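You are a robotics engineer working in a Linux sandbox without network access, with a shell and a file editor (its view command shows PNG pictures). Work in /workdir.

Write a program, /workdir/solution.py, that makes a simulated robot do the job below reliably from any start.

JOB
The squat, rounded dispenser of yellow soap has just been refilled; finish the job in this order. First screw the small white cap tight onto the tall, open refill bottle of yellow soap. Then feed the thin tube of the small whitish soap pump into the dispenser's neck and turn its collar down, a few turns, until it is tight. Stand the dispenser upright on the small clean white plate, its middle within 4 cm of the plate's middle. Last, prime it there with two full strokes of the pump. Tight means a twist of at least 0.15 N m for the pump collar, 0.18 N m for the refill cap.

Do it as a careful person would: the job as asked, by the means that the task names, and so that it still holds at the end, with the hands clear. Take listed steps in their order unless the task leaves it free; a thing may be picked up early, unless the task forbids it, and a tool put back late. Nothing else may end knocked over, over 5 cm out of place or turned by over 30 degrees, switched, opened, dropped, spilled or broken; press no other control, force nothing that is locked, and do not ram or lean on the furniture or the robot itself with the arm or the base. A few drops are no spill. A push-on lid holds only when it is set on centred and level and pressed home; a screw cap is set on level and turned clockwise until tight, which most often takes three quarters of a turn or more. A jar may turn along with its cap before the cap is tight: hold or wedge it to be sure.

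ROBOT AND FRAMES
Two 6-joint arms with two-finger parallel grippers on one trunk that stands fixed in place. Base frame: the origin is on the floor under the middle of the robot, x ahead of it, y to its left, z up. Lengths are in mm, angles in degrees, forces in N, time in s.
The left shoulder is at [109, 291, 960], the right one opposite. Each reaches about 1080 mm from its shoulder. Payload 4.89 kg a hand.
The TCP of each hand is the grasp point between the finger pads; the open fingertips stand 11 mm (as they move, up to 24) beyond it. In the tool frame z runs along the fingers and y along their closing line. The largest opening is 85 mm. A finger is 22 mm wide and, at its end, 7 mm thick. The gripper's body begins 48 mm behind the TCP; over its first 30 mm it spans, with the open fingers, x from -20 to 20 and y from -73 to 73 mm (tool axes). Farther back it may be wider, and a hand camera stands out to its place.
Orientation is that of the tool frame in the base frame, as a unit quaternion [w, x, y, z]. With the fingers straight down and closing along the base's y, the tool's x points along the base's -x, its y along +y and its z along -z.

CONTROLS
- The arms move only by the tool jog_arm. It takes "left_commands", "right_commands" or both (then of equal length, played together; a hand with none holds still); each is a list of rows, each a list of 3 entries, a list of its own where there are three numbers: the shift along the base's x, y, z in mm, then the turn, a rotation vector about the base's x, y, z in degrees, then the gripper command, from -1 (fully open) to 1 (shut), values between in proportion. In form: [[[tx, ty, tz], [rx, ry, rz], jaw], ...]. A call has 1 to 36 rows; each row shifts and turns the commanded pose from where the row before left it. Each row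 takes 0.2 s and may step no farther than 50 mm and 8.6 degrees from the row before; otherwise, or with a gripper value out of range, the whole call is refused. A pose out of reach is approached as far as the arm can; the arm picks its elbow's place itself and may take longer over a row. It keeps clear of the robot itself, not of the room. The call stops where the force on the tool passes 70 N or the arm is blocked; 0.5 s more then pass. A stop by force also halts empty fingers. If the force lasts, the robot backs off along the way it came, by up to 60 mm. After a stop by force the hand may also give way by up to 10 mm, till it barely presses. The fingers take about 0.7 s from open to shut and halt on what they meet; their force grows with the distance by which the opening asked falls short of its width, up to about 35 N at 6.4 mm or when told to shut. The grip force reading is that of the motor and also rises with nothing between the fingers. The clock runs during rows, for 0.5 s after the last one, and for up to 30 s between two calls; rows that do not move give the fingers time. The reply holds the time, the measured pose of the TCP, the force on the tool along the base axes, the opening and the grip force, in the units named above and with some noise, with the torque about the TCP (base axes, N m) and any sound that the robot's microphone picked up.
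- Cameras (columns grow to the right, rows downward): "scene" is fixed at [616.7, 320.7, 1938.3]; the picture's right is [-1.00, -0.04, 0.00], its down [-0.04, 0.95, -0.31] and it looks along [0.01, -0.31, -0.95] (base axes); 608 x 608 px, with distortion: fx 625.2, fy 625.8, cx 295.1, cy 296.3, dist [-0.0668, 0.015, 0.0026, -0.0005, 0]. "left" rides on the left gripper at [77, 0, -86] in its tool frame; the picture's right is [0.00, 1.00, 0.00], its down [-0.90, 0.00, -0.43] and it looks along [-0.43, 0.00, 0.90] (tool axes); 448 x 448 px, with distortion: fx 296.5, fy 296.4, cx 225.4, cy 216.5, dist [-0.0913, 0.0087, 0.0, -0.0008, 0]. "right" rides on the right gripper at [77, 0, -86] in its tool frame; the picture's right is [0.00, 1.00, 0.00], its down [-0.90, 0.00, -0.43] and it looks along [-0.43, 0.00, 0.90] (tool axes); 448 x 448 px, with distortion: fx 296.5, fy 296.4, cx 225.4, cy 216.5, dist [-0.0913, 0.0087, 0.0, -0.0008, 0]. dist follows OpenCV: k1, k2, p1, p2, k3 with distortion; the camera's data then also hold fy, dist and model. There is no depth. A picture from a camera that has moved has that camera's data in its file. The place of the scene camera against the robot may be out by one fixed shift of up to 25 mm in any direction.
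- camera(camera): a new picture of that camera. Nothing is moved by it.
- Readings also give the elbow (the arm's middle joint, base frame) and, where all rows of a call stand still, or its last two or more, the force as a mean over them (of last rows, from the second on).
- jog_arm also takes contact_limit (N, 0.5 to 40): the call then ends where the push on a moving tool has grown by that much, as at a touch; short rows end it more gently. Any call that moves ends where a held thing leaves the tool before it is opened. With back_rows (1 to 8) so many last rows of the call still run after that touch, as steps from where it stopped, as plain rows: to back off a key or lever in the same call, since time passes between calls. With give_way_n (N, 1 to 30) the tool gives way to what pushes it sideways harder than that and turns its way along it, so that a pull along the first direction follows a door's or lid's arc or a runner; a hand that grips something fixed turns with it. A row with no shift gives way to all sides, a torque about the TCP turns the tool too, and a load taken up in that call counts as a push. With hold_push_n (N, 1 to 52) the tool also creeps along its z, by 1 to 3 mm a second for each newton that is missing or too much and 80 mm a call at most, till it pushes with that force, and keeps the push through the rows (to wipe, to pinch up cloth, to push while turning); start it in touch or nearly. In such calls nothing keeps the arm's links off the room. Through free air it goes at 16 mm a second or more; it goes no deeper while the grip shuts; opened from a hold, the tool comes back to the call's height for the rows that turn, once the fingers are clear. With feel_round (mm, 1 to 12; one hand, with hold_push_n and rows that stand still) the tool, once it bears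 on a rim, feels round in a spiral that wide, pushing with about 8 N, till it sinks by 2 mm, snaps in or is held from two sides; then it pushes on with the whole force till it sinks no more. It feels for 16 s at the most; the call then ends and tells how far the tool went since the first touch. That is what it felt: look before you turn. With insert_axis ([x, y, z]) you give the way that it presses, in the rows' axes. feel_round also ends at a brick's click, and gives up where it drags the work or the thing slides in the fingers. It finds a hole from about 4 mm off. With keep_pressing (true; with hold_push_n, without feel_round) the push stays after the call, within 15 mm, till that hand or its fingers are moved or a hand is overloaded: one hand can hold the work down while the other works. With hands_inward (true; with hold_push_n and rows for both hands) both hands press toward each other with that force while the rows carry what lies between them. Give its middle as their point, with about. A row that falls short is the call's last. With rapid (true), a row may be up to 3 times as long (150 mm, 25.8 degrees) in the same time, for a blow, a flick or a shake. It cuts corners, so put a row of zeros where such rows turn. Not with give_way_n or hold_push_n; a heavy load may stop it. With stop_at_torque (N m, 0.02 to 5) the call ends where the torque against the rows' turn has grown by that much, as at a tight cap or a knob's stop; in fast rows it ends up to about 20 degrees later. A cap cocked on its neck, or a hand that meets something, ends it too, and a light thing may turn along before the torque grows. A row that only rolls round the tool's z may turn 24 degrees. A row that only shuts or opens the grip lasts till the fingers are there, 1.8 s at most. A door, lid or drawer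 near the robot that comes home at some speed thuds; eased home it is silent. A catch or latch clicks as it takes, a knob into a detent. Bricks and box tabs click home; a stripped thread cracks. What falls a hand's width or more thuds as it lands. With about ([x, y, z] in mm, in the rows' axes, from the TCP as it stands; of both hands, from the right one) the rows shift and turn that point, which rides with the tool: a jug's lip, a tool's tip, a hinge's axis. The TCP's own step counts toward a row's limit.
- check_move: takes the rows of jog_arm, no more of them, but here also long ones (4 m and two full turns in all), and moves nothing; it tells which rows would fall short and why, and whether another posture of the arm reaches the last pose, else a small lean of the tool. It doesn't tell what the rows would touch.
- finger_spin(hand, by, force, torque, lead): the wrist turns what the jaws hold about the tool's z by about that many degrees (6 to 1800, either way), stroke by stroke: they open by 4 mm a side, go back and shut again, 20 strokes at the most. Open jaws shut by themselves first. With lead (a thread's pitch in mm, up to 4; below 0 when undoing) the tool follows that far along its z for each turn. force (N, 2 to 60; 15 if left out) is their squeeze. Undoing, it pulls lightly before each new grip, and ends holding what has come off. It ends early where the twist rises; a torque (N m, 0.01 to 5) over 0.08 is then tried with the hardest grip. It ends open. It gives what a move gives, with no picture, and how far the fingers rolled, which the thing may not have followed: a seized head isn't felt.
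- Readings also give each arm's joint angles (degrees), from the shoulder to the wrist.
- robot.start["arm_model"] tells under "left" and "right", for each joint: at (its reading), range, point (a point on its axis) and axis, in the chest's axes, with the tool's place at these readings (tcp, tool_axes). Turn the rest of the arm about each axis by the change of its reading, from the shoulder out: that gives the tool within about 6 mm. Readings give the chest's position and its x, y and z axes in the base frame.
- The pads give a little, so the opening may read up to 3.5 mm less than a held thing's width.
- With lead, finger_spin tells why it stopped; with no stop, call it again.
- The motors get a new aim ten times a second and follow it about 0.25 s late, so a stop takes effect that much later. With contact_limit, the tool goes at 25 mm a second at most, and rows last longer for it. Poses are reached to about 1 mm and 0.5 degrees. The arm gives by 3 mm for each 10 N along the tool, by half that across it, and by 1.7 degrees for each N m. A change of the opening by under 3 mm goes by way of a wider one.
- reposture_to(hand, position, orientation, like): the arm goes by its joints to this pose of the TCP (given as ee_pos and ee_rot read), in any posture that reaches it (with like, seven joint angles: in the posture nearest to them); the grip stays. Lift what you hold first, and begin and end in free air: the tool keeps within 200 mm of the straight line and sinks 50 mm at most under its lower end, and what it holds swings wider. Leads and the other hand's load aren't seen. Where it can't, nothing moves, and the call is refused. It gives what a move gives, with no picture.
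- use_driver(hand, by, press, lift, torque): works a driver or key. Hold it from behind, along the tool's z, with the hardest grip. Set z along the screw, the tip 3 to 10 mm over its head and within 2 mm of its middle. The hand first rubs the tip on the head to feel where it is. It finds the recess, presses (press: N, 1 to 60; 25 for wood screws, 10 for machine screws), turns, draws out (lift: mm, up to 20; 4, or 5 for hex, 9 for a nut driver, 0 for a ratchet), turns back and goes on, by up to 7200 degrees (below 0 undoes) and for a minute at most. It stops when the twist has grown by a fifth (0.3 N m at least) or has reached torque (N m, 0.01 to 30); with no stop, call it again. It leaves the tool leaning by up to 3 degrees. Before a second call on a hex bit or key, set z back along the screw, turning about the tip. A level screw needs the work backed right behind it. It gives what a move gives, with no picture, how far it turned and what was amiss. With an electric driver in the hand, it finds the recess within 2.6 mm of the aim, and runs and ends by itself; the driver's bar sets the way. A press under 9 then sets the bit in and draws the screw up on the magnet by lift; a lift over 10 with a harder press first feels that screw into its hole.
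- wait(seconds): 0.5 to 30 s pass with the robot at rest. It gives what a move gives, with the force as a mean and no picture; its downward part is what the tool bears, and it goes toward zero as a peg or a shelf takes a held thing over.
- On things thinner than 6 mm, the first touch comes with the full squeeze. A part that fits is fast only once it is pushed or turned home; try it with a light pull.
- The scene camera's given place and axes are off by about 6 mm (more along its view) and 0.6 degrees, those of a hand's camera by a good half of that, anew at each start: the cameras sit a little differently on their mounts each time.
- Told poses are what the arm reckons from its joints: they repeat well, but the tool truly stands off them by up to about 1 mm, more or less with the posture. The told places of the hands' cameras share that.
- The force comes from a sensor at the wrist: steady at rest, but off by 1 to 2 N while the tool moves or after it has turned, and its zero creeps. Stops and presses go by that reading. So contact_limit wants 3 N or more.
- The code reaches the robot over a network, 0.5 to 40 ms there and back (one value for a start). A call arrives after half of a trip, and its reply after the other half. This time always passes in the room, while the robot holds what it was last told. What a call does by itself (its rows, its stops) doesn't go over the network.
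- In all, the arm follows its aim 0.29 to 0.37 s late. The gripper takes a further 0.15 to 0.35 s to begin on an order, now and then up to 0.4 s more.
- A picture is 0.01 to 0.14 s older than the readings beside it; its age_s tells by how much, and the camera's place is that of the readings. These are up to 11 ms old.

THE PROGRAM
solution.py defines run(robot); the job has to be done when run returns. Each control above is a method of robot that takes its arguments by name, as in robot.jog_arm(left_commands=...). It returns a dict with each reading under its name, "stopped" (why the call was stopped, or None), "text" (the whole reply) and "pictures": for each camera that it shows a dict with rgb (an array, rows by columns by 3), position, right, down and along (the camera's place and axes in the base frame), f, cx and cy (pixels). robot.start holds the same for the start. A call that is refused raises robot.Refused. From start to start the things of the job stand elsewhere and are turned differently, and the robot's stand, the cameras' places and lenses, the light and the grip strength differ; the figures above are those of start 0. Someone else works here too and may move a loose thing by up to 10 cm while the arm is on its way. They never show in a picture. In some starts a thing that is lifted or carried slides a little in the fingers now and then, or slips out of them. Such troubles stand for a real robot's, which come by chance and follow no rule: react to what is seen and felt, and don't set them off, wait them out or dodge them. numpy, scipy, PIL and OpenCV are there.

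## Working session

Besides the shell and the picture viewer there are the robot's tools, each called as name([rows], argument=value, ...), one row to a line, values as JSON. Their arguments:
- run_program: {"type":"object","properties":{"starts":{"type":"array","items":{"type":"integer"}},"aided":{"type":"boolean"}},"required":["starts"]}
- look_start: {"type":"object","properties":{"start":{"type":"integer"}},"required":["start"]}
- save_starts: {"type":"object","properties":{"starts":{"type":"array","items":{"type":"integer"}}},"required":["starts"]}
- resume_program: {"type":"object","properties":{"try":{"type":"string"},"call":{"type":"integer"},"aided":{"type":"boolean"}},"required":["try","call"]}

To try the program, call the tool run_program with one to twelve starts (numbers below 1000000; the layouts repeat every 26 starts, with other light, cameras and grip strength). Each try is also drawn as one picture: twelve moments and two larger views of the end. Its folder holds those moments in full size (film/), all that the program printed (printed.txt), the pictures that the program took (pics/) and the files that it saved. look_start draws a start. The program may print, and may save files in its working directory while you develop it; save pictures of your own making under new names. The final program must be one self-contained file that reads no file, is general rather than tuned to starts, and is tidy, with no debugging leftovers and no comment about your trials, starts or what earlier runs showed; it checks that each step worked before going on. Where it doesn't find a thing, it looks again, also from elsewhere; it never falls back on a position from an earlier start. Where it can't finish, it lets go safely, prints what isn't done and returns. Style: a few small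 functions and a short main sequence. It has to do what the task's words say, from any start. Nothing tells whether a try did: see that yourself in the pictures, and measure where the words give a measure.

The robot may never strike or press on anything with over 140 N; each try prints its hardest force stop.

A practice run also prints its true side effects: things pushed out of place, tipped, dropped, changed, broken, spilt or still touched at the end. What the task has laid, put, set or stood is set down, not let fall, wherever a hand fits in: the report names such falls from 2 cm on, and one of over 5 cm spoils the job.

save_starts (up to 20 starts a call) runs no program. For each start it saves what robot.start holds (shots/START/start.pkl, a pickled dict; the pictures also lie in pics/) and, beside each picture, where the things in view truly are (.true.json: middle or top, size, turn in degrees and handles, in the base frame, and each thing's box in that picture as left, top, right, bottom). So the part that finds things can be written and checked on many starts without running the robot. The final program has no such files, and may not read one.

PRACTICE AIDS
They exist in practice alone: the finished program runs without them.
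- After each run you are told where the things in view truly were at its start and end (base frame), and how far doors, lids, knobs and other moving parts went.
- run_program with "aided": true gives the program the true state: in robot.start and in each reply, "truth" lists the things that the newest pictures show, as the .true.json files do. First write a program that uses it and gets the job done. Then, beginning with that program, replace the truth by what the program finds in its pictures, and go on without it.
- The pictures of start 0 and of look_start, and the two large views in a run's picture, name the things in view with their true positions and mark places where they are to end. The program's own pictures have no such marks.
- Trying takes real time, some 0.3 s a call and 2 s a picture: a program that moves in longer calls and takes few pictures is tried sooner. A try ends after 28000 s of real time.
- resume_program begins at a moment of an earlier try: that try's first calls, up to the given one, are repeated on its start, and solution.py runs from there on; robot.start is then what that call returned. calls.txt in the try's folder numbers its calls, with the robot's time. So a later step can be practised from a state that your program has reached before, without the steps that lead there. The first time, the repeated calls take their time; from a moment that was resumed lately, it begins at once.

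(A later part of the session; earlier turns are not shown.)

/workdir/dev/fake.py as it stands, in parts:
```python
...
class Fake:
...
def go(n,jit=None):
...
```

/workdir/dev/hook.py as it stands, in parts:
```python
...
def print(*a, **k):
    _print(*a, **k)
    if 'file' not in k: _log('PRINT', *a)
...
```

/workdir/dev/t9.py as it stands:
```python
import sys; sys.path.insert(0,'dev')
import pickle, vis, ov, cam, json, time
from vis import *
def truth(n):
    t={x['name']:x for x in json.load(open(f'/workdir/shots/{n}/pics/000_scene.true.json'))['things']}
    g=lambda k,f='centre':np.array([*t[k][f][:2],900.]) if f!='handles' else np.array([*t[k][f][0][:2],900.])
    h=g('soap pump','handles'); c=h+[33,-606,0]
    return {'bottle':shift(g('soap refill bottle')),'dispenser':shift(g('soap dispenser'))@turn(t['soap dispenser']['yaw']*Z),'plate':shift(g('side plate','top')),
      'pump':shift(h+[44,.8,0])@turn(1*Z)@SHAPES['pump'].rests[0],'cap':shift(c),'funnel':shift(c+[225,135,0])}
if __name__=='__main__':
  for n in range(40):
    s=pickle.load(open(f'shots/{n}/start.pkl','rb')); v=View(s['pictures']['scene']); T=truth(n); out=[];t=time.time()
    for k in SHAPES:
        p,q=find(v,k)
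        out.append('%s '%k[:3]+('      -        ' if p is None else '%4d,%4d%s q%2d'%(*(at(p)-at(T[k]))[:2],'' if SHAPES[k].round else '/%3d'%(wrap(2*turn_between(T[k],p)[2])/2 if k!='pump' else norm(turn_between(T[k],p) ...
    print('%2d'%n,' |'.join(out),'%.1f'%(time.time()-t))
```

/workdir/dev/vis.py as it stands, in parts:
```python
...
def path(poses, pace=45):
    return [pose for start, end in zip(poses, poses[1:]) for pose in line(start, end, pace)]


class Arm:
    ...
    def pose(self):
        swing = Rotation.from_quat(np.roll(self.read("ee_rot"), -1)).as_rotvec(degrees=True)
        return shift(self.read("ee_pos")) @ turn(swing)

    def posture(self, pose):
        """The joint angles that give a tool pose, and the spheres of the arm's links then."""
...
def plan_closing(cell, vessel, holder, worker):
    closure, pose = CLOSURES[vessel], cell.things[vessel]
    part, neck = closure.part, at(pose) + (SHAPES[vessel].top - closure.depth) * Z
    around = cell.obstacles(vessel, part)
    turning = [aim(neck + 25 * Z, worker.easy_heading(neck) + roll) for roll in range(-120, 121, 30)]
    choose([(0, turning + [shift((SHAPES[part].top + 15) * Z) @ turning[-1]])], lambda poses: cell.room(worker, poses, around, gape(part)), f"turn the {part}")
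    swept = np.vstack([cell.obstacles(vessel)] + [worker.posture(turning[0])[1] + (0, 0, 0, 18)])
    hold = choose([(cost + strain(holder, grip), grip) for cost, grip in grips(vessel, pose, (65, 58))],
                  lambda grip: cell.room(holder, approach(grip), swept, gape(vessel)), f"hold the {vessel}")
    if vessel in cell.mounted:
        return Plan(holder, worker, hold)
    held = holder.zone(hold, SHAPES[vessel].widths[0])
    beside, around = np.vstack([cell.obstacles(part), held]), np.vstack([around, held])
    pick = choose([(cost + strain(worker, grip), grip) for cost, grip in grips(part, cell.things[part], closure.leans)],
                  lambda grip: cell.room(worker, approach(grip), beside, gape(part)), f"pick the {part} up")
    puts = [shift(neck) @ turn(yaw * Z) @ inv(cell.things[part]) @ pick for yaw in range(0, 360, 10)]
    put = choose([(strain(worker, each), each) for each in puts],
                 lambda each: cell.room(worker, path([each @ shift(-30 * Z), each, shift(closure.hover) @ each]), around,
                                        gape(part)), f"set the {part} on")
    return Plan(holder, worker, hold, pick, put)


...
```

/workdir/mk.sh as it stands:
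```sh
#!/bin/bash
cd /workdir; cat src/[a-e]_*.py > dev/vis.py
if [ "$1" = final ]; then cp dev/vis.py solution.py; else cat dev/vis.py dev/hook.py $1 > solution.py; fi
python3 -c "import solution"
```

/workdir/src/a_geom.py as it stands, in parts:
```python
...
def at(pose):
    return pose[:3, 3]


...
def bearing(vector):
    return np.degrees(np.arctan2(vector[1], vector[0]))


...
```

```bash
cd /workdir && cat src/e_steps.py
```

```text
# ---------------------------------------------------------------- looking

def survey(cell):
    """Bring the places of all loose things up to date with the scene camera. Gives the names of those seen."""
    view, seen = cell.view(), set()
    used = [CLOSURES[vessel].part for vessel in cell.mounted]
    for name in SHAPES:
        if name not in used and (pose := find(view, name, cell.things)) is not None:
            seen.add(name)
            cell.things[name] = pose
    return seen


def look_down(cell, arm, point, height):
    """A view from about straight above a point, the fingers this high over it."""
    other = cell.other(arm)
    obstacles = np.vstack([cell.obstacles(), other.zone(other.pose if other.load else other.rest)])
    poses = [(lean / 5, aim(point, heading, lean, height) @ shift(-(70 + lean) * X))
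             for lean, heading in product((0, 20, 40), range(0, 360, 20))]
    travel(cell, arm, choose([(cost + strain(arm, pose) + len(line(arm.pose, pose)) / 4, pose) for cost, pose in poses],
                             lambda pose: cell.room(arm, [pose], obstacles), "look from above"))
    return cell.view(arm)


def search(cell, *names):
    """Make sure of the places of these things; look with the hand cameras for those that the scene camera misses."""
    missing = set(names) - survey(cell)
    spots = [at(cell.things[name]) for name in missing if name in cell.things]
    spots += [np.array([cell.edge + x, y, COUNTER]) for x, y in product((90, 260), (-130, -380, 130, 380))]
    for spot in spots:
        if missing:
            view = look_down(cell, cell.arms[int(spot[1] < 0)], spot, 260)
            found = {name: pose for name in missing if (pose := find(view, name, cell.things)) is not None}
            cell.things.update(found)
            missing -= set(found)
    if missing:
        raise Trouble(f"cannot find the {' and the '.join(missing)}")


def confirm(cell, view, name, tolerance):
    """Make sure that a thing is still about where it was. Gives its pose as it is seen now."""
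    pose, quality = best_fit(view, name, [cell.things[name]])
    if quality < 0.4 or differ(name, pose, cell.things[name], tolerance):
        raise Trouble(f"the {name} is no longer where it was")
    return pose


def watch(cell):
    """Make sure that nothing in the scene camera's sight has been moved."""
    view = cell.view()
    for name, pose in cell.things.items():
        pixels = view.pixels(apply(pose, outline(view, SHAPES[name], pose)[0]))
        if all(arm.load != name for arm in cell.arms) and view.read("clear", pixels[None]).mean() > 0.7:
            confirm(cell, view, name, 15)


def inspect_load(cell, arm, near):
    """Hold a cap or pump against bare counter, near a tool pose, and see how it sits in the fingers."""
    other, load = cell.other(arm), placed(arm.hold, SHAPES[arm.load].spheres)
    obstacles = np.vstack([cell.obstacles(), other.zone(other.pose)])

    def cost(pose):
        eye = np.append(apply(pose, CAMERA), 0)
        ray = placed(pose, load)[placed(pose, load)[:, 2].argmin()] - eye
        behind = np.array([eye + ray * (COUNTER + z - eye[2]) / min(ray[2], -1) for z in (0, 40, 80, 120)])
        crowded = max(-gap(behind, cell.obstacles()), abs(behind[0, 0] - cell.edge - 130) - 110, -15)
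        return min(crowded, 40) + norm(at(pose) - at(near)) / 4

    poses = [shift((x, y, 0)) @ near for x, y in product(range(-80, 81, 40), repeat=2)]
    for pose in [pose for pose in sorted(poses, key=cost) if cell.room(arm, [pose], obstacles, load=load) > 4][:6:2]:
        travel(cell, arm, pose)
        hold = fit_in_hand(View(cell.view(arm).picture, arm.camera_fix), arm.load, arm.pose, arm.hold)
        if hold is not None:
            arm.hold = hold
            return
    raise Trouble(f"cannot see how the {arm.load} sits in the fingers")


# ---------------------------------------------------------------- handling

def take(cell, arm, name, grip):
    """Go near a thing, looking on the way whether it is still there, and grip it."""
    above, before, _ = approach(grip)
    arm.opening = gape(name)
    travel(cell, arm, above)
    watch(cell)
    arm.move(before, pace=30)
    seen = confirm(cell, cell.view(arm), name, 12)
    if name not in CLOSURES:
        cell.things[name], grip = seen, seen @ inv(cell.things[name]) @ grip
    arm.move(grip @ shift(-70 * Z), grip, pace=12)
    arm.close(name, cell.things[name])
    cell.things[name] = arm.pose @ arm.hold


def cross_rim(cell, arm, way, gripped):
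    """Bring a lifted vessel over the plate's rim, if its way leads there; stay short of the plate if it hangs too low."""
    steps, plate = path(way, 6), cell.things["plate"]
    over = [norm(apply(step @ arm.hold, rings((0, 32, 19))) - at(plate), axis=1).min() < 114 for step in steps]
    if over[-1] and not over[0]:
        rim = over.index(True)
        try:
            for leg in (steps[:rim], steps[rim:rim + 5]):
                arm.move(*leg[::-3][::-1])
                watch(cell)
                has_slid(gripped, cell.view(arm), arm.load, arm.pose, arm.hold)
        except Trouble:
            arm.move(steps[rim - 1], pace=10)
            raise
        return steps[rim + 4:]
    return steps


def carry(cell, name, arm, way):
    """Bring a vessel along a planned way, low over the counter, and set it down gently."""
    lift = (way[1] - way[0])[2, 3]
    take(cell, arm, name, way[0])
    gripped = cell.view(arm)
    try:
        arm.move(shift(lift * Z) @ arm.pose, pace=5)
        arm.move(*cross_rim(cell, arm, way[1:4], gripped)[::-3][::-1])
    finally:
        arm.lower(lift + 14, 5)
        cell.things[name] = standing(arm.pose @ arm.hold, COUNTER)
    clear_hands(cell)
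    search(cell, name)


def make_room(cell, planner, vessel, *arguments):
    """A planner's plan for a vessel, which is first moved a little if there is no room where it stands."""
    plan, pose = possible(planner, cell, vessel, *arguments), cell.things[vessel]
    if plan:
        return plan
    yaws = [0] if SHAPES[vessel].round else range(-90, 90, 30)
    moves = sorted(product(range(-200, 201, 40), range(-280, 281, 40), yaws), key=lambda move: norm(np.multiply(move, (1, 1, 0.5))))
    for x, y, yaw in moves[1:]:
        trial, target = copy(cell), shift((x, y, 0)) @ pose @ turn(yaw * Z)
        trial.things, trial.margin = {**cell.things, vessel: target}, 10
        if target[0, 3] > cell.edge + 70 and gap(cell.bulk(vessel, target), cell.obstacles(vessel)) > AMPLE \
                and possible(planner, trial, vessel, *arguments) and (move := possible(plan_carry, cell, vessel, [target], LOW)):
            cell.homes.setdefault(vessel, pose)
            carry(cell, vessel, *move)
            break
    return planner(cell, vessel, *arguments)


def seat_part(cell, arm, vessel):
    """Lower the held cap or pump over the vessel's neck, down to where the thread begins."""
    def height():
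        return (arm.pose @ arm.hold - seat)[2, 3]

    closure = CLOSURES[vessel]
    seat = shift(at(cell.things[vessel]) + (SHAPES[vessel].top - closure.depth) * Z)
    seat = seat @ turn(bearing((arm.pose @ arm.hold)[:3, 0]) * Z)
    hover, near, home = (seat @ shift(offset) @ inv(arm.hold) for offset in (closure.hover, 28 * Z, -6 * Z))
    arm.move(hover, pace=20)
    touched = arm.move(near, home, pace=4.5, contact_limit=4)
    first = height()
    for radius in (0, 3, 6, 9):
        if not touched or height() > closure.depth + 25:
            break
        if radius:
            arm.jog([np.zeros(6)] * 3, hold_push_n=5, feel_round=radius, insert_axis=[0, 0, -1])
        if height() < closure.depth - (1.5 if first - height() > 4.5 else 6):
            cell.mounted[vessel] = inv(cell.things[vessel]) @ seat
            return
    raise Trouble(f"the {closure.part} did not go over the neck")


def set_on(cell, plan, vessel):
    """Pick up the vessel's cap or pump and set it on the neck; if that fails, lay it back."""
    arm, closure = plan.worker, CLOSURES[vessel]
    take(cell, arm, closure.part, plan.pick)
    picked, hover = arm.pose, shift(closure.hover[2] * Z) @ plan.put
    del cell.things[closure.part]
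    try:
        arm.move(picked @ BACK, pace=20)
        inspect_load(cell, arm, hover)
        seat_part(cell, arm, vessel)
    except Trouble:
        if arm.read("width") > 3:
            arm.opening = round(float(arm.read("width")))
            arm.move(shift((hover - arm.pose)[2, 3] * Z) @ arm.pose, pace=10)
            travel(cell, arm, picked @ BACK)
            arm.move(picked, pace=4, contact_limit=4)
        raise
    arm.release(SHAPES[closure.part].top + 12)


def snug(arm):
    """Turn the held part on in small steps until the twist at rest shows that it is tight."""
    name = arm.load
    arm.open(arm.opening + 6)
    slack, twists = arm.read("moment")[2], []
    arm.close(name, arm.pose)
    while len(twists) < 18 and max(twists, default=0) < 0.38:
        arm.jog([[0, 0, 0, 0, 0, -2]] + [np.zeros(6)] * 2)
        twists.append(arm.read("moment")[2] - slack)
    return twists[-1] >= 0.38 or min(twists[-5:]) > 0.21


def screw(cell, arm, vessel):
    """Turn the part that sits on a held vessel clockwise, stroke by stroke, until it is tight."""
    part, seat = CLOSURES[vessel].part, cell.things[vessel] @ cell.mounted[vessel]
    clear, easy = SHAPES[part].top + 6, arm.easy_heading(at(seat))
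    heading = easy + 90 if SHAPES[part].round else easy + 150 - (easy + 150 - bearing(seat[:3, 0])) % 180
    point, turned = at(seat) + 28 * Z, 0
    arm.opening = gape(part)
    travel(cell, arm, aim(point, heading, 0, clear))
    while turned < 1100:
        arm.move(aim(point - turned / 360 * PITCH * Z, heading), pace=15)
        arm.close(part, arm.pose)
        wrist = arm.read("joint angles")[-1]
        stiff = arm.roll(easy - 90 - heading, 12, hold_push_n=4, stop_at_torque=0.3)
        tight = stiff and snug(arm)
        stroke = abs(arm.read("joint angles")[-1] - wrist)
        turned, heading = turned + stroke, heading - stroke
        cell.mounted[vessel] = cell.mounted[vessel] @ turn(-stroke * Z)
        arm.release(clear)
        if tight:
            return
        if heading < easy - 20:
            arm.roll(180)
            heading += 180
    raise Trouble(f"the {part} turns without getting tight")


def close_vessel(cell, vessel):
    search(cell, vessel, *([] if vessel in cell.mounted else [CLOSURES[vessel].part]))
    plan = make_room(cell, plan_either_way, vessel)
    take(cell, plan.holder, vessel, plan.hold)
    if vessel not in cell.mounted:
        pose = cell.things[vessel]
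        pose = find_mouth(look_down(cell, plan.worker, apply(pose, SHAPES[vessel].top * Z), 60), vessel, pose)
        if pose is None:
            raise Trouble(f"the mouth of the {vessel} does not show")
        cell.things[vessel] = pose
        set_on(cell, plan, vessel)
    screw(cell, plan.worker, vessel)


def stroke_pump(arm, top):
    """Press the pump's head from this tool pose down to its stop and let it come up again."""
    arm.move(shift(5 * Z) @ top, pace=5)
    idle = arm.read("ft_force")[2]
    arm.move(shift(-18 * Z) @ top, pace=4)
    depth = 18
    while arm.read("ft_force")[2] - idle < 18 and depth < 28:
        arm.jog([[0, 0, -2, 0, 0, 0]] + [np.zeros(6)] * 2)
        depth += 2
    full = (top - arm.pose)[2, 3] > 10 and arm.read("ft_force")[2] - idle > 15
    arm.jog([[0, 0, (depth + 6) / 6, 0, 0, 0]] * 6 + [np.zeros(6)] * 3)
    if not full:
        raise Trouble("the pump did not make a full stroke")


def clear_hands(cell):
    """Let go of whatever is held, and take both arms back."""
    for arm in sorted(cell.arms, key=lambda each: each.load in CLOSURES):
        if arm.load:
            arm.release()
        if norm(at(arm.pose) - at(arm.rest)) > 5:
            travel(cell, arm, arm.rest)


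# ---------------------------------------------------------------- the job

def calibrate(cell):
    """Correct the hand cameras by the counter's grain, then the scene camera by what they see of it."""
    scene, points, pixels = cell.view(), [], []
    for arm in cell.arms:
        centre, views = np.array([680, 200, COUNTER + 270]) * arm.mirror, []
        for side, roll in ((55, 70), (-55, 70), (-55, -70), (55, -70)) * arm.mirror[1:2]:
            travel(cell, arm, aim(centre + side * Y, arm.easy_heading(centre) + roll))
            views.append(cell.view(arm))
        travel(cell, arm, arm.rest)
        arm.camera_fix = mount_fix(views, centre)
        for view in (View(view.picture, arm.camera_fix, view.cover) for view in views):
            near, far = grain_matches(view, scene, centre)
            points.append(view.on_level(near, COUNTER))
            pixels.append(far)
    cell.scene_fix = solve_fix(lambda fix: View(scene.picture, fix).pixels(np.vstack(points)) - np.vstack(pixels), 8, 0.25)


def map_counter(cell):
    """Find the counter's front edge, the things of the job and whatever else stands behind them."""
    view, ground = cell.view(), np.dstack([*np.meshgrid(np.arange(380.0, 1200, 4), np.arange(-600.0, 700, 4))])
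    shade = np.log(view.read("light", view.pixels(np.insert(ground, 2, COUNTER, axis=2))) + 0.04)[60:260, :75]
    cell.edge = ground[0, np.argmax(np.median(shade[:, :-3] - shade[:, 3:], axis=0)) + 2, 0]
    search(cell, "bottle", "dispenser", "cap", "pump", "plate")
    bare = View(view.picture, cell.scene_fix, np.vstack([view.cover, cell.obstacles() + (0, 0, 0, 18)]))
    points = np.insert(ground[::8, ::8], 2, COUNTER + 50, axis=2)
    pixels = bare.pixels(points)
    taken = (bare.read("white", pixels) > 0.55) & (bare.read("clear", pixels) > 0.99) & (points[..., 0] > cell.edge + 250)
    taken &= norm(points - at(cell.things["plate"]), axis=2) > 120
    cell.clutter = np.vstack([np.insert(points[taken] + z * Z, 3, 30, axis=1) for z in (-20, 30)])


def cap_bottle(cell):
    close_vessel(cell, "bottle")


def return_bottle(cell):
    if "bottle" in cell.homes:
        search(cell, "bottle")
        carry(cell, "bottle", *plan_carry(cell, "bottle", [cell.homes["bottle"]], LOW))


def fit_pump(cell):
    close_vessel(cell, "dispenser")


def stand_on_plate(cell):
    def off_middle():
        return norm(at(cell.things["dispenser"] - cell.things["plate"])[:2]) > 20

    search(cell, "dispenser", "plate")
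    if off_middle():
        targets = [cell.things["plate"] @ shift(6 * Z) @ turn(yaw * Z) for yaw in range(0, 360, 20)]
        carry(cell, "dispenser", *make_room(cell, plan_carry, "dispenser", targets, 28))
    if off_middle():
        raise Trouble("the dispenser is not in the middle of the plate")
    cell.things["dispenser"] = standing(cell.things["dispenser"], COUNTER + 6)


def prime(cell):
    stand_on_plate(cell)
    head = at(cell.things["dispenser"]) + 161 * Z
    options = [(abs(lean - 45) / 5 + strain(arm, pose) + len(line(arm.pose, pose)) / 4, (arm, pose, heading))
               for arm, heading, lean in product(cell.arms, range(-80, 81, 10), (35, 45, 55))
               for pose in [aim(head + 20 * Z, heading, lean) @ shift((-11, 0, -24))]]

    def approach(pose, heading):
        return [shift(-90 * turn(heading * Z)[:3, 0]) @ pose, pose, shift(-40 * Z) @ pose]

    arm, over, heading = choose(options, lambda option: cell.room(option[0], approach(*option[1:]), cell.obstacles("dispenser")),
                                "press the pump")
    arm.opening = OPEN
    travel(cell, arm, approach(over, heading)[0])
    confirm(cell, cell.view(arm), "dispenser", 12)
    arm.opening = 0
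    arm.move(over, pace=15)
    if not arm.lower(28, 3):
        raise Trouble("the pump's head was not felt")
    top = arm.pose
    while cell.strokes < 2:
        stroke_pump(arm, top)
        cell.strokes += 1
    arm.move(shift(20 * Z) @ arm.pose @ BACK)


STEPS = ((calibrate, "align the cameras"), (map_counter, "find the things"),
         (cap_bottle, "screw the cap onto the refill bottle"), (return_bottle, "leave the refill bottle in its place"),
         (fit_pump, "screw the pump into the dispenser"), (stand_on_plate, "stand the dispenser on the plate"),
         (prime, "prime the pump with two strokes"), (stand_on_plate, "leave the dispenser on the plate"))


def attempt(cell, step, tries=5):
    """Do a step, beginning with free hands, and anew after trouble. Tells whether it worked."""
    for _ in range(tries):
        try:
            clear_hands(cell)
            step(cell)
            return True
        except (Trouble, cell.robot.Refused) as trouble:
            print(f"{step.__name__}: {trouble}")
    return False


def run(robot):
    cell = Cell(robot)
    for index, (step, _) in enumerate(STEPS):
        if not attempt(cell, step):
            attempt(cell, clear_hands)
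            print("Not done: " + "; ".join(words for _, words in STEPS[index:]))
            return
```

```bash
cd /workdir && cat dev/hook.py && cat dev/fake.py && cat dev/ed.py && cat tr.sh && cat dev/pv.py && ls dev runs | head -120; nproc
```

```text
# ================= development hooks =================
import pickle, time as _time, traceback as _tb
np.set_printoptions(precision=1, suppress=True, linewidth=200)
_NAMES = {'bottle': 'soap refill bottle', 'dispenser': 'soap dispenser', 'cap': 'refill cap', 'pump': 'soap pump', 'plate': 'side plate'}
_G = {'truth': {}, 'pics': [], 'cell': None, 't': 0, 'f': None}
def _log(*a):
    print('%6.1f' % _G['t'], *a, file=_G['f'], flush=True)
def _true(name):
    t = _G['truth'].get(_NAMES.get(name))
    if not t: return None
    if name == 'pump':
        return np.array(t['handles'][0]) + 44 * np.array(t['axis'])
    if name == 'plate': return np.array([*t.get('top', t.get('centre'))[:2], 900.])
    return np.array([*t['centre'][:2], t['foot_top_z'][0]])
def _tinfo(name):
    t = _G['truth'].get(_NAMES.get(name)) or {}
    return {k: t[k] for k in ('yaw', 'tilt', 'axis', 'now') if k in t}
class _Spy:
    def __init__(s, r):
        s.r = r; s.start = r.start; s.Refused = r.Refused; s.note(r.start)
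    def note(s, rep):
        for t in rep.get('truth') or []: _G['truth'][t['name']] = t
        _G['t'] = rep.get('t', _G['t'])
    def where(s):
        return '>'.join(f.name for f in _tb.extract_stack()[:-2] if f.name not in ('run', 'attempt', 'jog', 'w', '<module>', 'view') and 'solution' in f.filename)
    def camera(s, **k):
        rep = s.r.camera(**k); s.note(rep); c = _G['cell']
        _G['pics'].append(dict(cam=k['camera'], pic=rep['pictures'][k['camera']], truth=dict(_G['truth']), where=s.where(), things=dict(c.things), t=_G['t'], edge=c.edge, clutter=c.clutter, scene_fix=c.scene_fix, mounted=dict(c.mounted),
            arms={a.side: dict(pose=a.pose, opening=a.opening, load=a.load, hold=a.hold, fix=a.camera_fix) for a in c.arms}))
        _log('PIC', len(_G['pics']) - 1, k['camera'], s.where())
        return rep
    def jog_arm(s, **k):
        rep = s.r.jog_arm(**k); s.note(rep); h = 'left' if 'left_commands' in k else 'right'
        a = _G['cell'].arms[h == 'right']; ex = ''
        if a.load and _true(a.load) is not None:
            P = Arm(None, rep, h).pose; ex = '%s err %s %s' % (a.load, at(P @ a.hold) - _true(a.load), list(_tinfo(a.load).values()))
        snd = [l for l in rep['text'].split('\n') if not l.startswith(('left_', 'right_', 'chest', 't:')) and 'joints allow' not in l and 'stopped in' not in l and not l.startswith('truth')]
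        _log(h[0], s.where(), len(k[h + '_commands']), rep[h + '_ee_pos'], 'F', rep[h + '_ft_force'], 'Mz', rep[h + '_moment'][2], 'w', rep[h + '_width'], 'j7', rep[h + '_joint angles'][-1], ex, (rep['stopped'] or '')[:110], str(snd)[:200] if snd else '')
        return rep
    def __getattr__(s, n): return getattr(s.r, n)
def _wrap(name, after):
    f = globals()[name]
    def w(*a, **k):
        t = _time.process_time(); r = f(*a, **k); after(r, _time.process_time() - t, *a, **k); return r
    globals()[name] = w
def _after_find(r, dt, view, name, *a, **k):
    tr = _true(name)
    _log('   find', name, None if r is None else (at(r), int(bearing(r[:3, 2 if name == 'pump' else 0])), 'q%.2f' % fit(view, SHAPES[name], r, on_counter(SHAPES[name], r))[1]), '' if r is None or tr is None else 'err %s' % (at(r) - tr), _tinfo(name) or '')
_wrap('find', _after_find)
_wrap('solve_fix', lambda r, dt, m, *a: _log('   fix', at(r), turn_between(np.eye(4), r).round(2).tolist(), len(m(r)), 'res %.2f' % np.median(abs(m(r)))))
_wrap('fit_in_hand', lambda r, dt, v, s, tool, hold: _log('   in hand', at(hold), '->', None if r is None else (at(r), turn_between(hold, r))))
_wrap('map_counter', lambda r, dt, c: _log('   edge', c.edge, len(c.clutter)))
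_wrap('has_slid', lambda r, dt, *a: _log('   slid', r))
_wrap('find_mouth', lambda r, dt, v, n, p: _log('   mouth', None if r is None else at(r - p)))
_cf = confirm
def confirm(cell, view, name, tol):
    p, q = best_fit(view, name, [cell.things[name]]); _log('   confirm', name, 'q%.2f' % q, 'd%.1f' % norm(at(p - cell.things[name])), tol)
    return _cf(cell, view, name, tol)
_ci = Cell.__init__
def _init(s, r): _G['cell'] = s; _ci(s, r)
Cell.__init__ = _init
_ti = Trouble.__init__
_run = run
_print = print
def print(*a, **k):
    _print(*a, **k)
    if 'file' not in k: _log('PRINT', *a)
def run(robot):
    _G['f'] = open('trace.txt', 'w')
    try:
        _run(_Spy(robot))
    finally:
        _print('sim time', _G['t']); _G['f'].close()
        pickle.dump(_G['pics'], open('log.pkl', 'wb'))
import sys; sys.path.insert(0,'dev')
from t9 import *
import traceback
np.set_printoptions(precision=0,suppress=True,linewidth=200)
class Fake:
    class Refused(Exception): pass
    def __init__(s,n,jit=None):
        s.start=pickle.load(open(f'shots/{n}/start.pkl','rb')); s.T=truth(n); s.st=dict(s.start); s.t=0; s.turned=0; s.pics=0; s.log=[]
        s.P={h:Arm(None,s.st,h).pose for h in HANDS}; s.edge=s.T['cap'][0,3]-160; s.top=None
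        h=at(s.T['pump'])
        s.clutter=np.array([[h[0]+x,h[1]+y,z,30] for x in range(200,480,32) for y in range(-105,300,32) for z in (930,980)],float)
        if jit is not None:
            rng=np.random.default_rng(jit); k=rng.choice(['cap','pump','bottle','dispenser','plate'])
            while True:
                P=shift(turn(rng.uniform(0,360)*Z)[:3,0]*rng.uniform(40,100))@turn_about(at(s.T[k]),rng.uniform(-25,25)*Z*(not SHAPES[k].round))@s.T[k]
                b=placed(P,SHAPES[k].spheres)
                if (b[:,0]-b[:,3]).min()>s.edge and gap(b,np.vstack([s.clutter]+[placed(p,SHAPES[j].spheres) for j,p in s.T.items() if j!=k]))>10: break
            s.T[k]=P; s.log.append('%s %s'%(k,at(P)[:2]))
    def camera(s,camera): s.pics+=1; return {'pictures':{camera:s.start['pictures'][camera]}}
    def jog_arm(s,**k):
        h='left' if 'left_commands' in k else 'right'; rows=k[h+'_commands']; st=None; fr=[f.name for f in traceback.extract_stack()]
        s.t+=.5+.2*len(rows)+(1 if len(rows)==1 else 0)
        for a,b,j in rows:
            assert norm(a)<=50 and (norm(b)<=8.6 or (norm(a)==0 and norm(b)<=24)),(a,b)
            s.P[h]=shift(a)@turn_about(at(s.P[h]),b)@s.P[h]
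        f=sys._getframe(2); arm=s.cell.arms[h=='right']
        if 'close' in fr: s.st[h+'_width']=SHAPES[f.f_locals['name']].widths[0]
        elif not arm.load: s.st[h+'_width']=(1-j)*42.5
        if 'contact_limit' in k: st='force on the tool changed'; s.P[h]=shift((14 if 'carry' in fr else 6)*Z)@s.P[h]; s.top=s.P[h][2,3]
        if arm.load in CLOSURES and 'carry' in fr: s.T[arm.load]=s.P[h]@arm.hold
        if 'stop_at_torque' in k:
            s.turned-=sum(r[1][2] for r in rows)
            if s.turned>500: st='torque grew'; s.turned=0
        s.st[h+'_moment']=[0,0,.5 if 'snug' in fr and arm.load else 0]
        s.st[h+'_ft_force']=[0,0,max(0,s.top-s.P[h][2,3]) if 'stroke_pump' in fr else 0]
        s.st[h+'_ee_pos']=at(s.P[h]).tolist(); s.st[h+'_ee_rot']=np.roll(Rotation.from_matrix(s.P[h][:3,:3]).as_quat(),1).tolist()
        s.st[h+'_joint angles']=list(arm.posture(s.P[h])[0]); s.st['stopped']=st; s.st['text']=''
        return dict(s.st)
def go(n,jit=None):
    F=Fake(n,jit)
    vis.find=lambda view,name,known,*a,**k:F.T[name]
    vis.mount_fix=vis.solve_fix=lambda *a:np.eye(4)
    vis.fit_in_hand=lambda v,s,t,h:h
    def mc(c): c.edge,c.clutter=F.edge+12,F.clutter; survey(c)
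    vis.STEPS=((mc,'map'),)+ST[2:]
    vis.confirm=lambda c,v,n,t:F.T[n]; vis.watch=lambda c:None; vis.find_mouth=lambda v,n,p:p; vis.has_slid=lambda *a:0
    def init(c,r): F.cell=c; CI(c,r)
    Cell.__init__=init
    def ca(cell,name,*a):
        p=cell.things[name]; t=F.t; CA(cell,name,*a); q=cell.things[name]; F.log.append('%s%s/%d(%ds)'%(name[:3],(at(q)-at(p))[:2],turn_between(p,q)[2],F.t-t))
    vis.carry=ca
    vis.print=lambda *a:F.log.append('!!'+' '.join(map(str,a)))
    t=time.time(); vis.run(F); return '%s %s sim %d pics %d cpu %.1f %s'%(n,jit,F.t,F.pics,time.time()-t,' '.join(dict.fromkeys(F.log)))
ST=vis.STEPS; CI=Cell.__init__; CA=vis.carry
if __name__=='__main__':
    from multiprocessing import Pool
    jobs=[(n,None) for n in range(26)] if len(sys.argv)<2 else [(j%26,j) for j in range(int(sys.argv[1]),int(sys.argv[2]))]
    for r in Pool(2).starmap(go,jobs): print(r[:300])
A,B,C,D,E=['src/%s.py'%n for n in ('a_geom','b_vision','c_arm','d_plan','e_steps')]
def sub(f,a,b,n=1):
    s=open(f).read(); assert a in s,(f,a); open(f,'w').write(s.replace(a,b) if n==0 else s.replace(a,b,n))
def fun(f,name,new):
    """replace a top-level def (or method when name starts with spaces)"""
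    import re
    s=open(f).read(); ind=name[:len(name)-len(name.lstrip())]; name=name.strip()
    m=re.search(r'^%sdef %s\(.*?\n(?=\n*(?:%s\S|\Z))'%(ind,name,' {0,%d}'%len(ind)),s,re.S|re.M); assert m,name
    rest=s[m.end():]
    if not new.strip(): rest=rest.lstrip('\n')
    open(f,'w').write(s[:m.start()]+(new.strip('\n')+'\n' if new.strip() else '')+rest)
#!/bin/bash
# tr.sh RUNDIRGLOB PATTERN [width]
for d in runs/$1; do echo "== $d"; sed -e 's/cap_bottle>//; s/fit_pump>//; s/close_vessel>//; s/array(//g; s/, /,/g; s/  */ /g; s/stopped in row/row/; s/the force on the tool changed.*/TOUCH/; s/the torque grew.*/TORQUE/' $d/trace.txt | grep -E "$2" | cut -c1-${3:-200}; done
import sys; sys.path.insert(0,'dev')
import pickle, glob, vis, ov
from vis import *
np.set_printoptions(precision=1,suppress=True,linewidth=200)
NAMES = {'bottle': 'soap refill bottle', 'dispenser': 'soap dispenser', 'cap': 'refill cap', 'pump': 'soap pump', 'plate': 'side plate'}
def logs(pat):
    for d in sorted(glob.glob('runs/'+pat)):
        try: L=pickle.load(open(d+'/log.pkl','rb'))
        except FileNotFoundError: continue
        for i,e in enumerate(L): e['id']=d[5:].replace('start','')+':%d'%i; yield e
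def view(e):
    cover=np.vstack([Arm(None,None,h).spheres(a['pose'],a['opening']) for h,a in e['arms'].items()])
    return View(e['pic'],e['scene_fix'] if e['cam']=='scene' else e['arms'][e['cam']]['fix'],cover)
def tpose(e,name):
    t=e['truth'].get(NAMES[name])
    if not t: return None
    if name=='pump':
        z=-np.array(t['axis']); z/=norm(z); h=np.array(t['handles'][0]); x=np.array(t['centre'])-h; x-=z*(x@z); x/=norm(x)
        P=shift(h-44*z); P[:3,:3]=np.c_[x,np.cross(z,x),z]; return P
    if name=='plate': return shift([*t.get('top',t.get('centre'))[:2],900])
    return shift([*t['centre'][:2],t['foot_top_z'][0]])@turn(t['yaw']*Z*(name=='dispenser'))
def full(e,extra=()):
    v=view(e); im=np.array(e['pic']['rgb'])[:,:,::-1].copy()
    cs=cv2.findContours((v.layers['clear']<1).astype(np.uint8),cv2.RETR_LIST,cv2.CHAIN_APPROX_NONE)[0]; cv2.drawContours(im,cs,-1,(0,0,255),1)
    T=list(e['things'].items())+[(a['load'],a['pose']@a['hold']) for a in e['arms'].values() if a['load'] and a['load'] not in e['things']]+list(extra)
    for n,p in T:
        if (at(p)-at(v.pose))@v.pose[:3,2]<30: continue
        pts,_=outline(v,SHAPES[n],p)
        if len(pts):
            for q in v.pixels(apply(p,pts))[::2]: cv2.circle(im,(int(round(q[0])),int(round(q[1]))),0,(0,255,0),-1)
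    if e['cam']=='scene':
        for q in (v.pixels(e['clutter'][:,:3]) if len(e['clutter']) else []): cv2.circle(im,(int(q[0]),int(q[1])),2,(255,0,255),-1)
    im=cv2.resize(im,(448,448),interpolation=cv2.INTER_AREA)
    cv2.putText(im,e['id']+' '+e['cam']+' '+'>'.join(e['where'].split('>')[-2:]),(3,14),0,.5,(255,255,0),1); return im
if __name__=='__main__':
    import re
    E=[e for e in logs(sys.argv[1]) if re.search(sys.argv[2],e['id']+' '+e['where']+' ')]
    E=eval('E[%s]'%(sys.argv[3] if len(sys.argv)>3 else ':12')); ov.save([full(e) for e in E],min(4,len(E)))
dev:
V0.pkl
base.py
cam.py
e1.py
e2.py
e3.py
e4.py
e5.py
e6.py
e7.py
e8.py
ed.py
fake.py
hook.py
kin.py
m40.py
mont.py
ov.py
pv.py
sf.py
sm.py
t1.py
t10.py
t11.py
t12.py
t13.py
t14.py
t15.py
t16.py
t17.py
t18.py
t19.py
t2.py
t3.py
t4.py
t5.py
t6.py
t7.py
t8.py
t9.py
vis.py
x1.py

runs:
003_start0
004_start1
005_start1
006_start1
007_start1
008_start1
009_start1
010_start1
011_start0
011_start12
011_start14
011_start3
012_start1
013_start0
013_start12
013_start14
013_start3
014_start1
014_start10
014_start11
014_start13
014_start15
014_start2
014_start4
014_start5
014_start6
014_start7
014_start8
014_start9
2
```

View /workdir/start0/pics/000_scene.png

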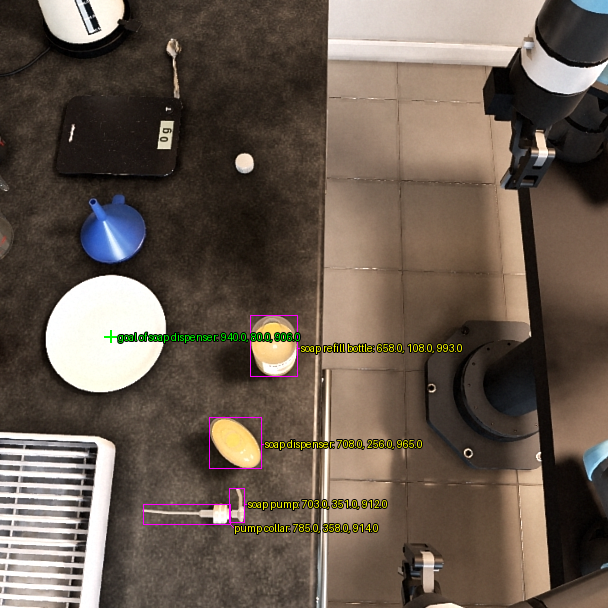

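```bash
cd /workdir && cat dev/t13.py; cat dev/t9.py; cat > dev/t20.py <<'EOF'
import sys; sys.path.insert(0,'dev')
from fake import *
import collections
n=int(sys.argv[1]); jit=int(sys.argv[2]) if len(sys.argv)>2 else None
cnt=collections.Counter()
ch=vis.choose
def c2(o,r,p,**k):
    try: x=ch(o,r,p,**k); cnt[p+' ok']+=1; return x
    except vis.Trouble: cnt[p+' FAIL']+=1; raise
vis.choose=c2
print(go(n,jit)); print(cnt)
F=Fake(n,jit)
for k,v in F.T.items(): print(k,at(v),bearing(v[:3,0]))
print(F.edge)
EOF
./mk.sh; python3 dev/t20.py 0
```

```text
import sys; sys.path.insert(0,'dev')
import fake, vis
from fake import *
n=int(sys.argv[1])
PC=vis.plan_carry
def pc(cell,name,targets,lift):
    try: return PC(cell,name,targets,lift)
    except Trouble:
        if lift<20: raise
        print({k:(at(p)[:2],int(bearing(p[:3,0]))) for k,p in cell.things.items()})
        pose=cell.things[name]
        for arm in cell.arms:
            for c,g in grips(name,pose,(65,58,45)):
                print(arm.side,c,arm.posture(g@BACK)[0],arm.posture(g)[0],cell.room(arm,[g@BACK,g],cell.obstacles(name),OPEN))
        sys.exit()
vis.plan_carry=pc
TR=vis.travel
def tr(cell,arm,goal):
    try: return TR(cell,arm,goal)
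    except Trouble:
        print([f.name for f in traceback.extract_stack()][-5:])
        print({k:(at(p)[:2],int(bearing(p[:3,0]))) for k,p in cell.things.items()})
        o=cell.other(arm); ob=np.vstack([cell.obstacles(arm.load),o.zone(o.pose)])
        for p in (arm.pose,goal): print(at(p),arm.posture(p)[0],cell.room(arm,[p],ob))
        sys.exit()
vis.travel=tr
print(go(n,int(sys.argv[2]) if len(sys.argv)>2 else None))
import sys; sys.path.insert(0,'dev')
import pickle, vis, ov, cam, json, time
from vis import *
def truth(n):
    t={x['name']:x for x in json.load(open(f'/workdir/shots/{n}/pics/000_scene.true.json'))['things']}
    g=lambda k,f='centre':np.array([*t[k][f][:2],900.]) if f!='handles' else np.array([*t[k][f][0][:2],900.])
    h=g('soap pump','handles'); c=h+[33,-606,0]
    return {'bottle':shift(g('soap refill bottle')),'dispenser':shift(g('soap dispenser'))@turn(t['soap dispenser']['yaw']*Z),'plate':shift(g('side plate','top')),
      'pump':shift(h+[44,.8,0])@turn(1*Z)@SHAPES['pump'].rests[0],'cap':shift(c),'funnel':shift(c+[225,135,0])}
if __name__=='__main__':
  for n in range(40):
    s=pickle.load(open(f'shots/{n}/start.pkl','rb')); v=View(s['pictures']['scene']); T=truth(n); out=[];t=time.time()
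    for k in SHAPES:
        p,q=find(v,k)
        out.append('%s '%k[:3]+('      -        ' if p is None else '%4d,%4d%s q%2d'%(*(at(p)-at(T[k]))[:2],'' if SHAPES[k].round else '/%3d'%(wrap(2*turn_between(T[k],p)[2])/2 if k!='pump' else norm(turn_between(T[k],p))),q*99)))
    print('%2d'%n,' |'.join(out),'%.1f'%(time.time()-t))
0 None sim 90 pics 11 cpu 13.8 !!fit_pump: there is no room to turn the pump !!Not done: screw the pump into the dispenser; stand the dispenser on the plate; prime the pump with two strokes; leave the dispenser on the plate
Counter({'turn the pump FAIL': 1170, 'turn the pump ok': 1130, 'hold the dispenser FAIL': 1085, 'hold the dispenser ok': 45, 'pick the pump up ok': 40, 'set the pump on FAIL': 40, 'move the right arm ok': 6, 'pick the pump up FAIL': 5, 'move the left arm ok': 3, 'turn the cap ok': 1, 'hold the bottle ok': 1, 'pick the cap up ok': 1, 'set the cap on ok': 1, 'look from above ok': 1})
bottle [658. 108. 900.] 0.0
dispenser [708. 256. 900.] 139.0
plate [940.  80. 900.] 0.0
pump [741. 357. 914.] -89.0
cap [ 730. -250.  900.] 0.0
funnel [ 955. -115.  900.] 0.0
570.0
```

```bash
cd /workdir && cat > dev/t21.py <<'EOF'
import sys; sys.path.insert(0,'dev')
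from fake import *
n=int(sys.argv[1]); jit=int(sys.argv[2]) if len(sys.argv)>2 else None
ch=vis.choose; seen=set()
def c2(o,r,p,**k):
    try: return ch(o,r,p,**k)
    except vis.Trouble:
        if p.startswith('set'):
            L=sys._getframe(1).f_locals; pose=L['pose']; key=tuple(pose.round().ravel())
            if key not in seen:
                seen.add(key); rs=[r(x) for _,x in o]; print(L['worker'].side,at(pose)[:2],int(bearing(pose[:3,0])),np.max(rs).round(1),np.isfinite(rs).sum(), L['holder'].posture(L['hold'])[0])
        raise
vis.choose=c2
print(go(n,jit))
EOF
python3 dev/t21.py 0
```

```text
left [828. 256.] 79 6.1 1 [-24.  68.  34. 144.  46. -37.]
left [828. 216.] 79 6.1 1 [-21.  63.  43. 147.  44. -40.]
left [708.  16.] 49 -51.8 1 [-14.  37. 105. 202.  59. -16.]
left [748.  16.] 49 -30.6 1 [-13.  40.  99. 199.  58. -17.]
left [708. -24.] -161 -43.6 1 [-22.  36. 108. 209.  93.   1.]
left [708. -24.] 49 -43.6 1 [-10.  35. 109. 202.  55. -19.]
left [668. -24.] -161 -18.6 1 [-24.  33. 114. 212.  95.   2.]
left [668. -24.] 49 -18.6 1 [-11.  32. 115. 206.  56. -18.]
0 None sim 90 pics 11 cpu 14.1 !!fit_pump: there is no room to turn the pump !!Not done: screw the pump into the dispenser; stand the dispenser on the plate; prime the pump with two strokes; leave the dispenser on the plate
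```

```bash
cd /workdir && sed -i 's/        raise$/            if len(seen)==1 and not hasattr(c2,"d"):\n                c2.d=1\n                for _,x in o: print(L["worker"].posture(x)[0], L["worker"].posture(shift(L["closure"].hover)@x)[0], r(x))\n        raise/' dev/t21.py && python3 dev/t21.py 0 | head -40
```

```text
left [828. 256.] 79 6.1 1 [-24.  68.  34. 144.  46. -37.]
[ 16.  34.  82. 119.  25.  93.] [ 16.  28.  71. 102.  25.  93.] -inf
[ 15.  33.  90. 146.  27. 116.] [ 15.  25.  81. 130.  28. 116.] -inf
[ 14.  32.  95. 167.  33. 135.] [ 14.  23.  87. 151.  33. 135.] -inf
[ 12.  31.  99. 181.  42. 148.] [ 12.  22.  92. 164.  42. 149.] 6.131548793580855
[ 10.  31. 102. 190.  52. 159.] [  9.  20.  95. 173.  52. 159.] -inf
[  6.  30. 104. 196.  64. 167.] [  6.  20.  97. 178.  64. 167.] -inf
[  2.  30. 104. 199.  76. 173.] [  2.  19.  97. 181.  76. 174.] -inf
[ -2.  31. 103. 199.  89. 180.] [ -2.  20.  96. 181.  89. 180.] -inf
[  -6.   32.  101.  197.  102. -174.] [  -7.   22.   94.  180.  102. -174.] -inf
[ -10.   34.   97.  194.  114. -168.] [ -10.   24.   90.  176.  115. -168.] -inf
[ -13.   36.   93.  187.  126. -160.] [ -14.   27.   85.  171.  126. -160.] -inf
[ -16.   38.   87.  178.  136. -151.] [ -16.   30.   80.  162.  136. -151.] -inf
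[ -18.   40.   82.  164.  145. -138.] [ -18.   33.   73.  148.  145. -138.] -inf
[ -19.   42.   75.  145.  151. -121.] [ -19.   36.   65.  128.  152. -120.] -inf
[-19.  44.  66. 118. 155. -99.] [-20.  40.  53. 101. 155. -98.] -inf
[-19.  49.  51.  87. 154. -76.] [-19.  49.  32.  68. 154. -75.] -inf
[-19.  59.  29.  58. 151. -56.] [-19.  64.   0.  34. 151. -56.] -inf
[-18.  73.   0.  31. 145. -43.] [-18.  65.   0.  22. 145. -42.] -inf
[-16.  73.   0.  23. 139. -33.] [-17.  65.   0.  15. 139. -32.] -inf
[-15.  73.   0.  18. 132. -25.] [-15.  66.   0.  11. 132. -25.] -inf
[-13.  74.   0.  15. 125. -19.] [-13.  66.   0.   7. 125. -19.] -inf
[-11.  74.   0.  13. 119. -15.] [-11.  67.   0.   5. 118. -15.] -inf
[ -9.  74.   0.  11. 111. -11.] [ -9.  67.   0.   4. 111. -10.] -inf
[ -7.  74.   0.  10. 104.  -7.] [ -7.  67.   0.   3. 104.  -7.] -inf
[-5. 74.  0.  9. 98. -4.] [-5. 67.  0.  2. 97. -3.] -inf
[-2. 74.  0.  9. 91. -0.] [-3. 67.  0.  2. 90. -0.] -inf
[-0. 74.  0.  9. 84.  3.] [-0. 67.  0.  2. 83.  3.] -inf
[ 2. 74.  0. 10. 77.  6.] [ 2. 67.  0.  2. 76.  6.] -inf
[ 4. 74.  0. 10. 70. 10.] [ 4. 66.  0.  3. 69. 10.] -inf
[ 7. 73.  0. 12. 63. 14.] [ 6. 66.  0.  4. 63. 14.] -inf
[ 9. 73.  0. 13. 56. 18.] [ 9. 65.  0.  6. 56. 19.] -inf
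[11. 72.  0. 16. 49. 24.] [10. 64.  0.  8. 49. 24.] -inf
[12. 72.  0. 20. 42. 31.] [12. 63.  0. 12. 42. 31.] -inf
[14. 55. 34. 45. 36. 40.] [14. 62.  0. 19. 36. 40.] -inf
[15. 45. 54. 66. 30. 53.] [15. 45. 35. 47. 30. 53.] -inf
[16. 38. 70. 90. 26. 70.] [15. 35. 56. 73. 26. 71.] -inf
left [828. 216.] 79 6.1 1 [-21.  63.  43. 147.  44. -40.]
left [708.  16.] 49 -51.8 1 [-14.  37. 105. 202.  59. -16.]
left [748.  16.] 49 -30.6 1 [-13.  40.  99. 199.  58. -17.]
```

```bash
cd /workdir && python3 - <<'EOF'
import sys; sys.path.insert(0,'dev'); from ed import *
sub(E,"{**cell.things, vessel: target}, 10","{**cell.things, vessel: target}, 6")
sub(D,"@ pick for yaw in range(0, 360, 10)]","@ pick for yaw in range(0, 360, 5)]")
EOF
./mk.sh; time python3 dev/fake.py
```

```text
0 None sim 277 pics 23 cpu 2.9 dis[  80. -120.]/-59(23s) dis[152. -56.]/60(29s)
1 None sim 277 pics 23 cpu 1.3 dis[0. 0.]/59(23s) dis[211. -52.]/-60(29s)
2 None sim 241 pics 20 cpu 1.0 dis[288. -21.]/-2(29s)
3 None sim 252 pics 20 cpu 1.0 dis[342.  -3.]/51(31s)
4 None sim 249 pics 20 cpu 1.1 dis[175. -96.]/-9(30s)
5 None sim 279 pics 23 cpu 1.6 dis[-40.  -0.]/29(23s) dis[223. 103.]/-12(30s)
6 None sim 284 pics 26 cpu 1.9 dis[  0. -40.]/59(22s) dis[-0.  0.]/-29(23s) dis[ 188. -117.]/-17(28s)
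7 None sim 262 pics 23 cpu 1.3 dis[ -0. -40.]/29(22s) dis[ 165. -107.]/-16(29s)
8 None sim 255 pics 20 cpu 0.9 dis[208. 125.]/-66(30s)
9 None sim 262 pics 23 cpu 1.3 dis[ 40. -80.]/-60(23s) dis[ 244. -106.]/-28(29s)
10 None sim 292 pics 26 cpu 2.1 dis[  0. -40.]/-29(22s) dis[-0. -0.]/-29(24s) dis[ 186. -149.]/-31(29s)
11 None sim 285 pics 26 cpu 1.9 dis[0. 0.]/59(22s) dis[-0.  0.]/-29(23s) dis[233.  11.]/-12(29s)
12 None sim 239 pics 20 cpu 0.9 dis[246. -64.]/-61(30s)
13 None sim 274 pics 23 cpu 1.3 dis[ 40. -40.]/30(22s) dis[242. -87.]/28(29s)
14 None sim 297 pics 27 cpu 1.9 bot[-40.   0.]/0(24s) bot[40.  0.]/0(24s) dis[ 227. -106.]/-27(30s)
15 None sim 265 pics 23 cpu 1.4 dis[ 0. -0.]/-59(23s) dis[231.  15.]/-40(29s)
16 None sim 254 pics 20 cpu 1.1 dis[ 232. -108.]/26(29s)
17 None sim 238 pics 20 cpu 1.1 dis[197. -40.]/82(29s)
18 None sim 267 pics 23 cpu 1.5 dis[40.  0.]/-90(25s) dis[185. 114.]/-23(30s)
19 None sim 239 pics 20 cpu 1.0 dis[313. 121.]/-2(30s)
20 None sim 242 pics 20 cpu 1.2 dis[220. -57.]/-100(30s)
21 None sim 257 pics 20 cpu 1.0 dis[215. -43.]/22(28s)
22 None sim 262 pics 23 cpu 1.1 dis[ 40. -40.]/30(21s) dis[ 274. -121.]/-23(29s)
23 None sim 277 pics 23 cpu 1.5 dis[-40.  40.]/-59(24s) dis[194.  28.]/-64(29s)
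24 None sim 286 pics 26 cpu 2.1 dis[ -0. -40.]/60(22s) dis[0. 0.]/-30(23s) dis[ 263. -103.]/3(29s)
25 None sim 287 pics 26 cpu 2.2 dis[ 40. -80.]/30(21s) dis[0. 0.]/-30(23s) dis[ 287. -119.]/-19(30s)
real	0m21.025s
user	0m37.434s
sys	0m0.220s
```

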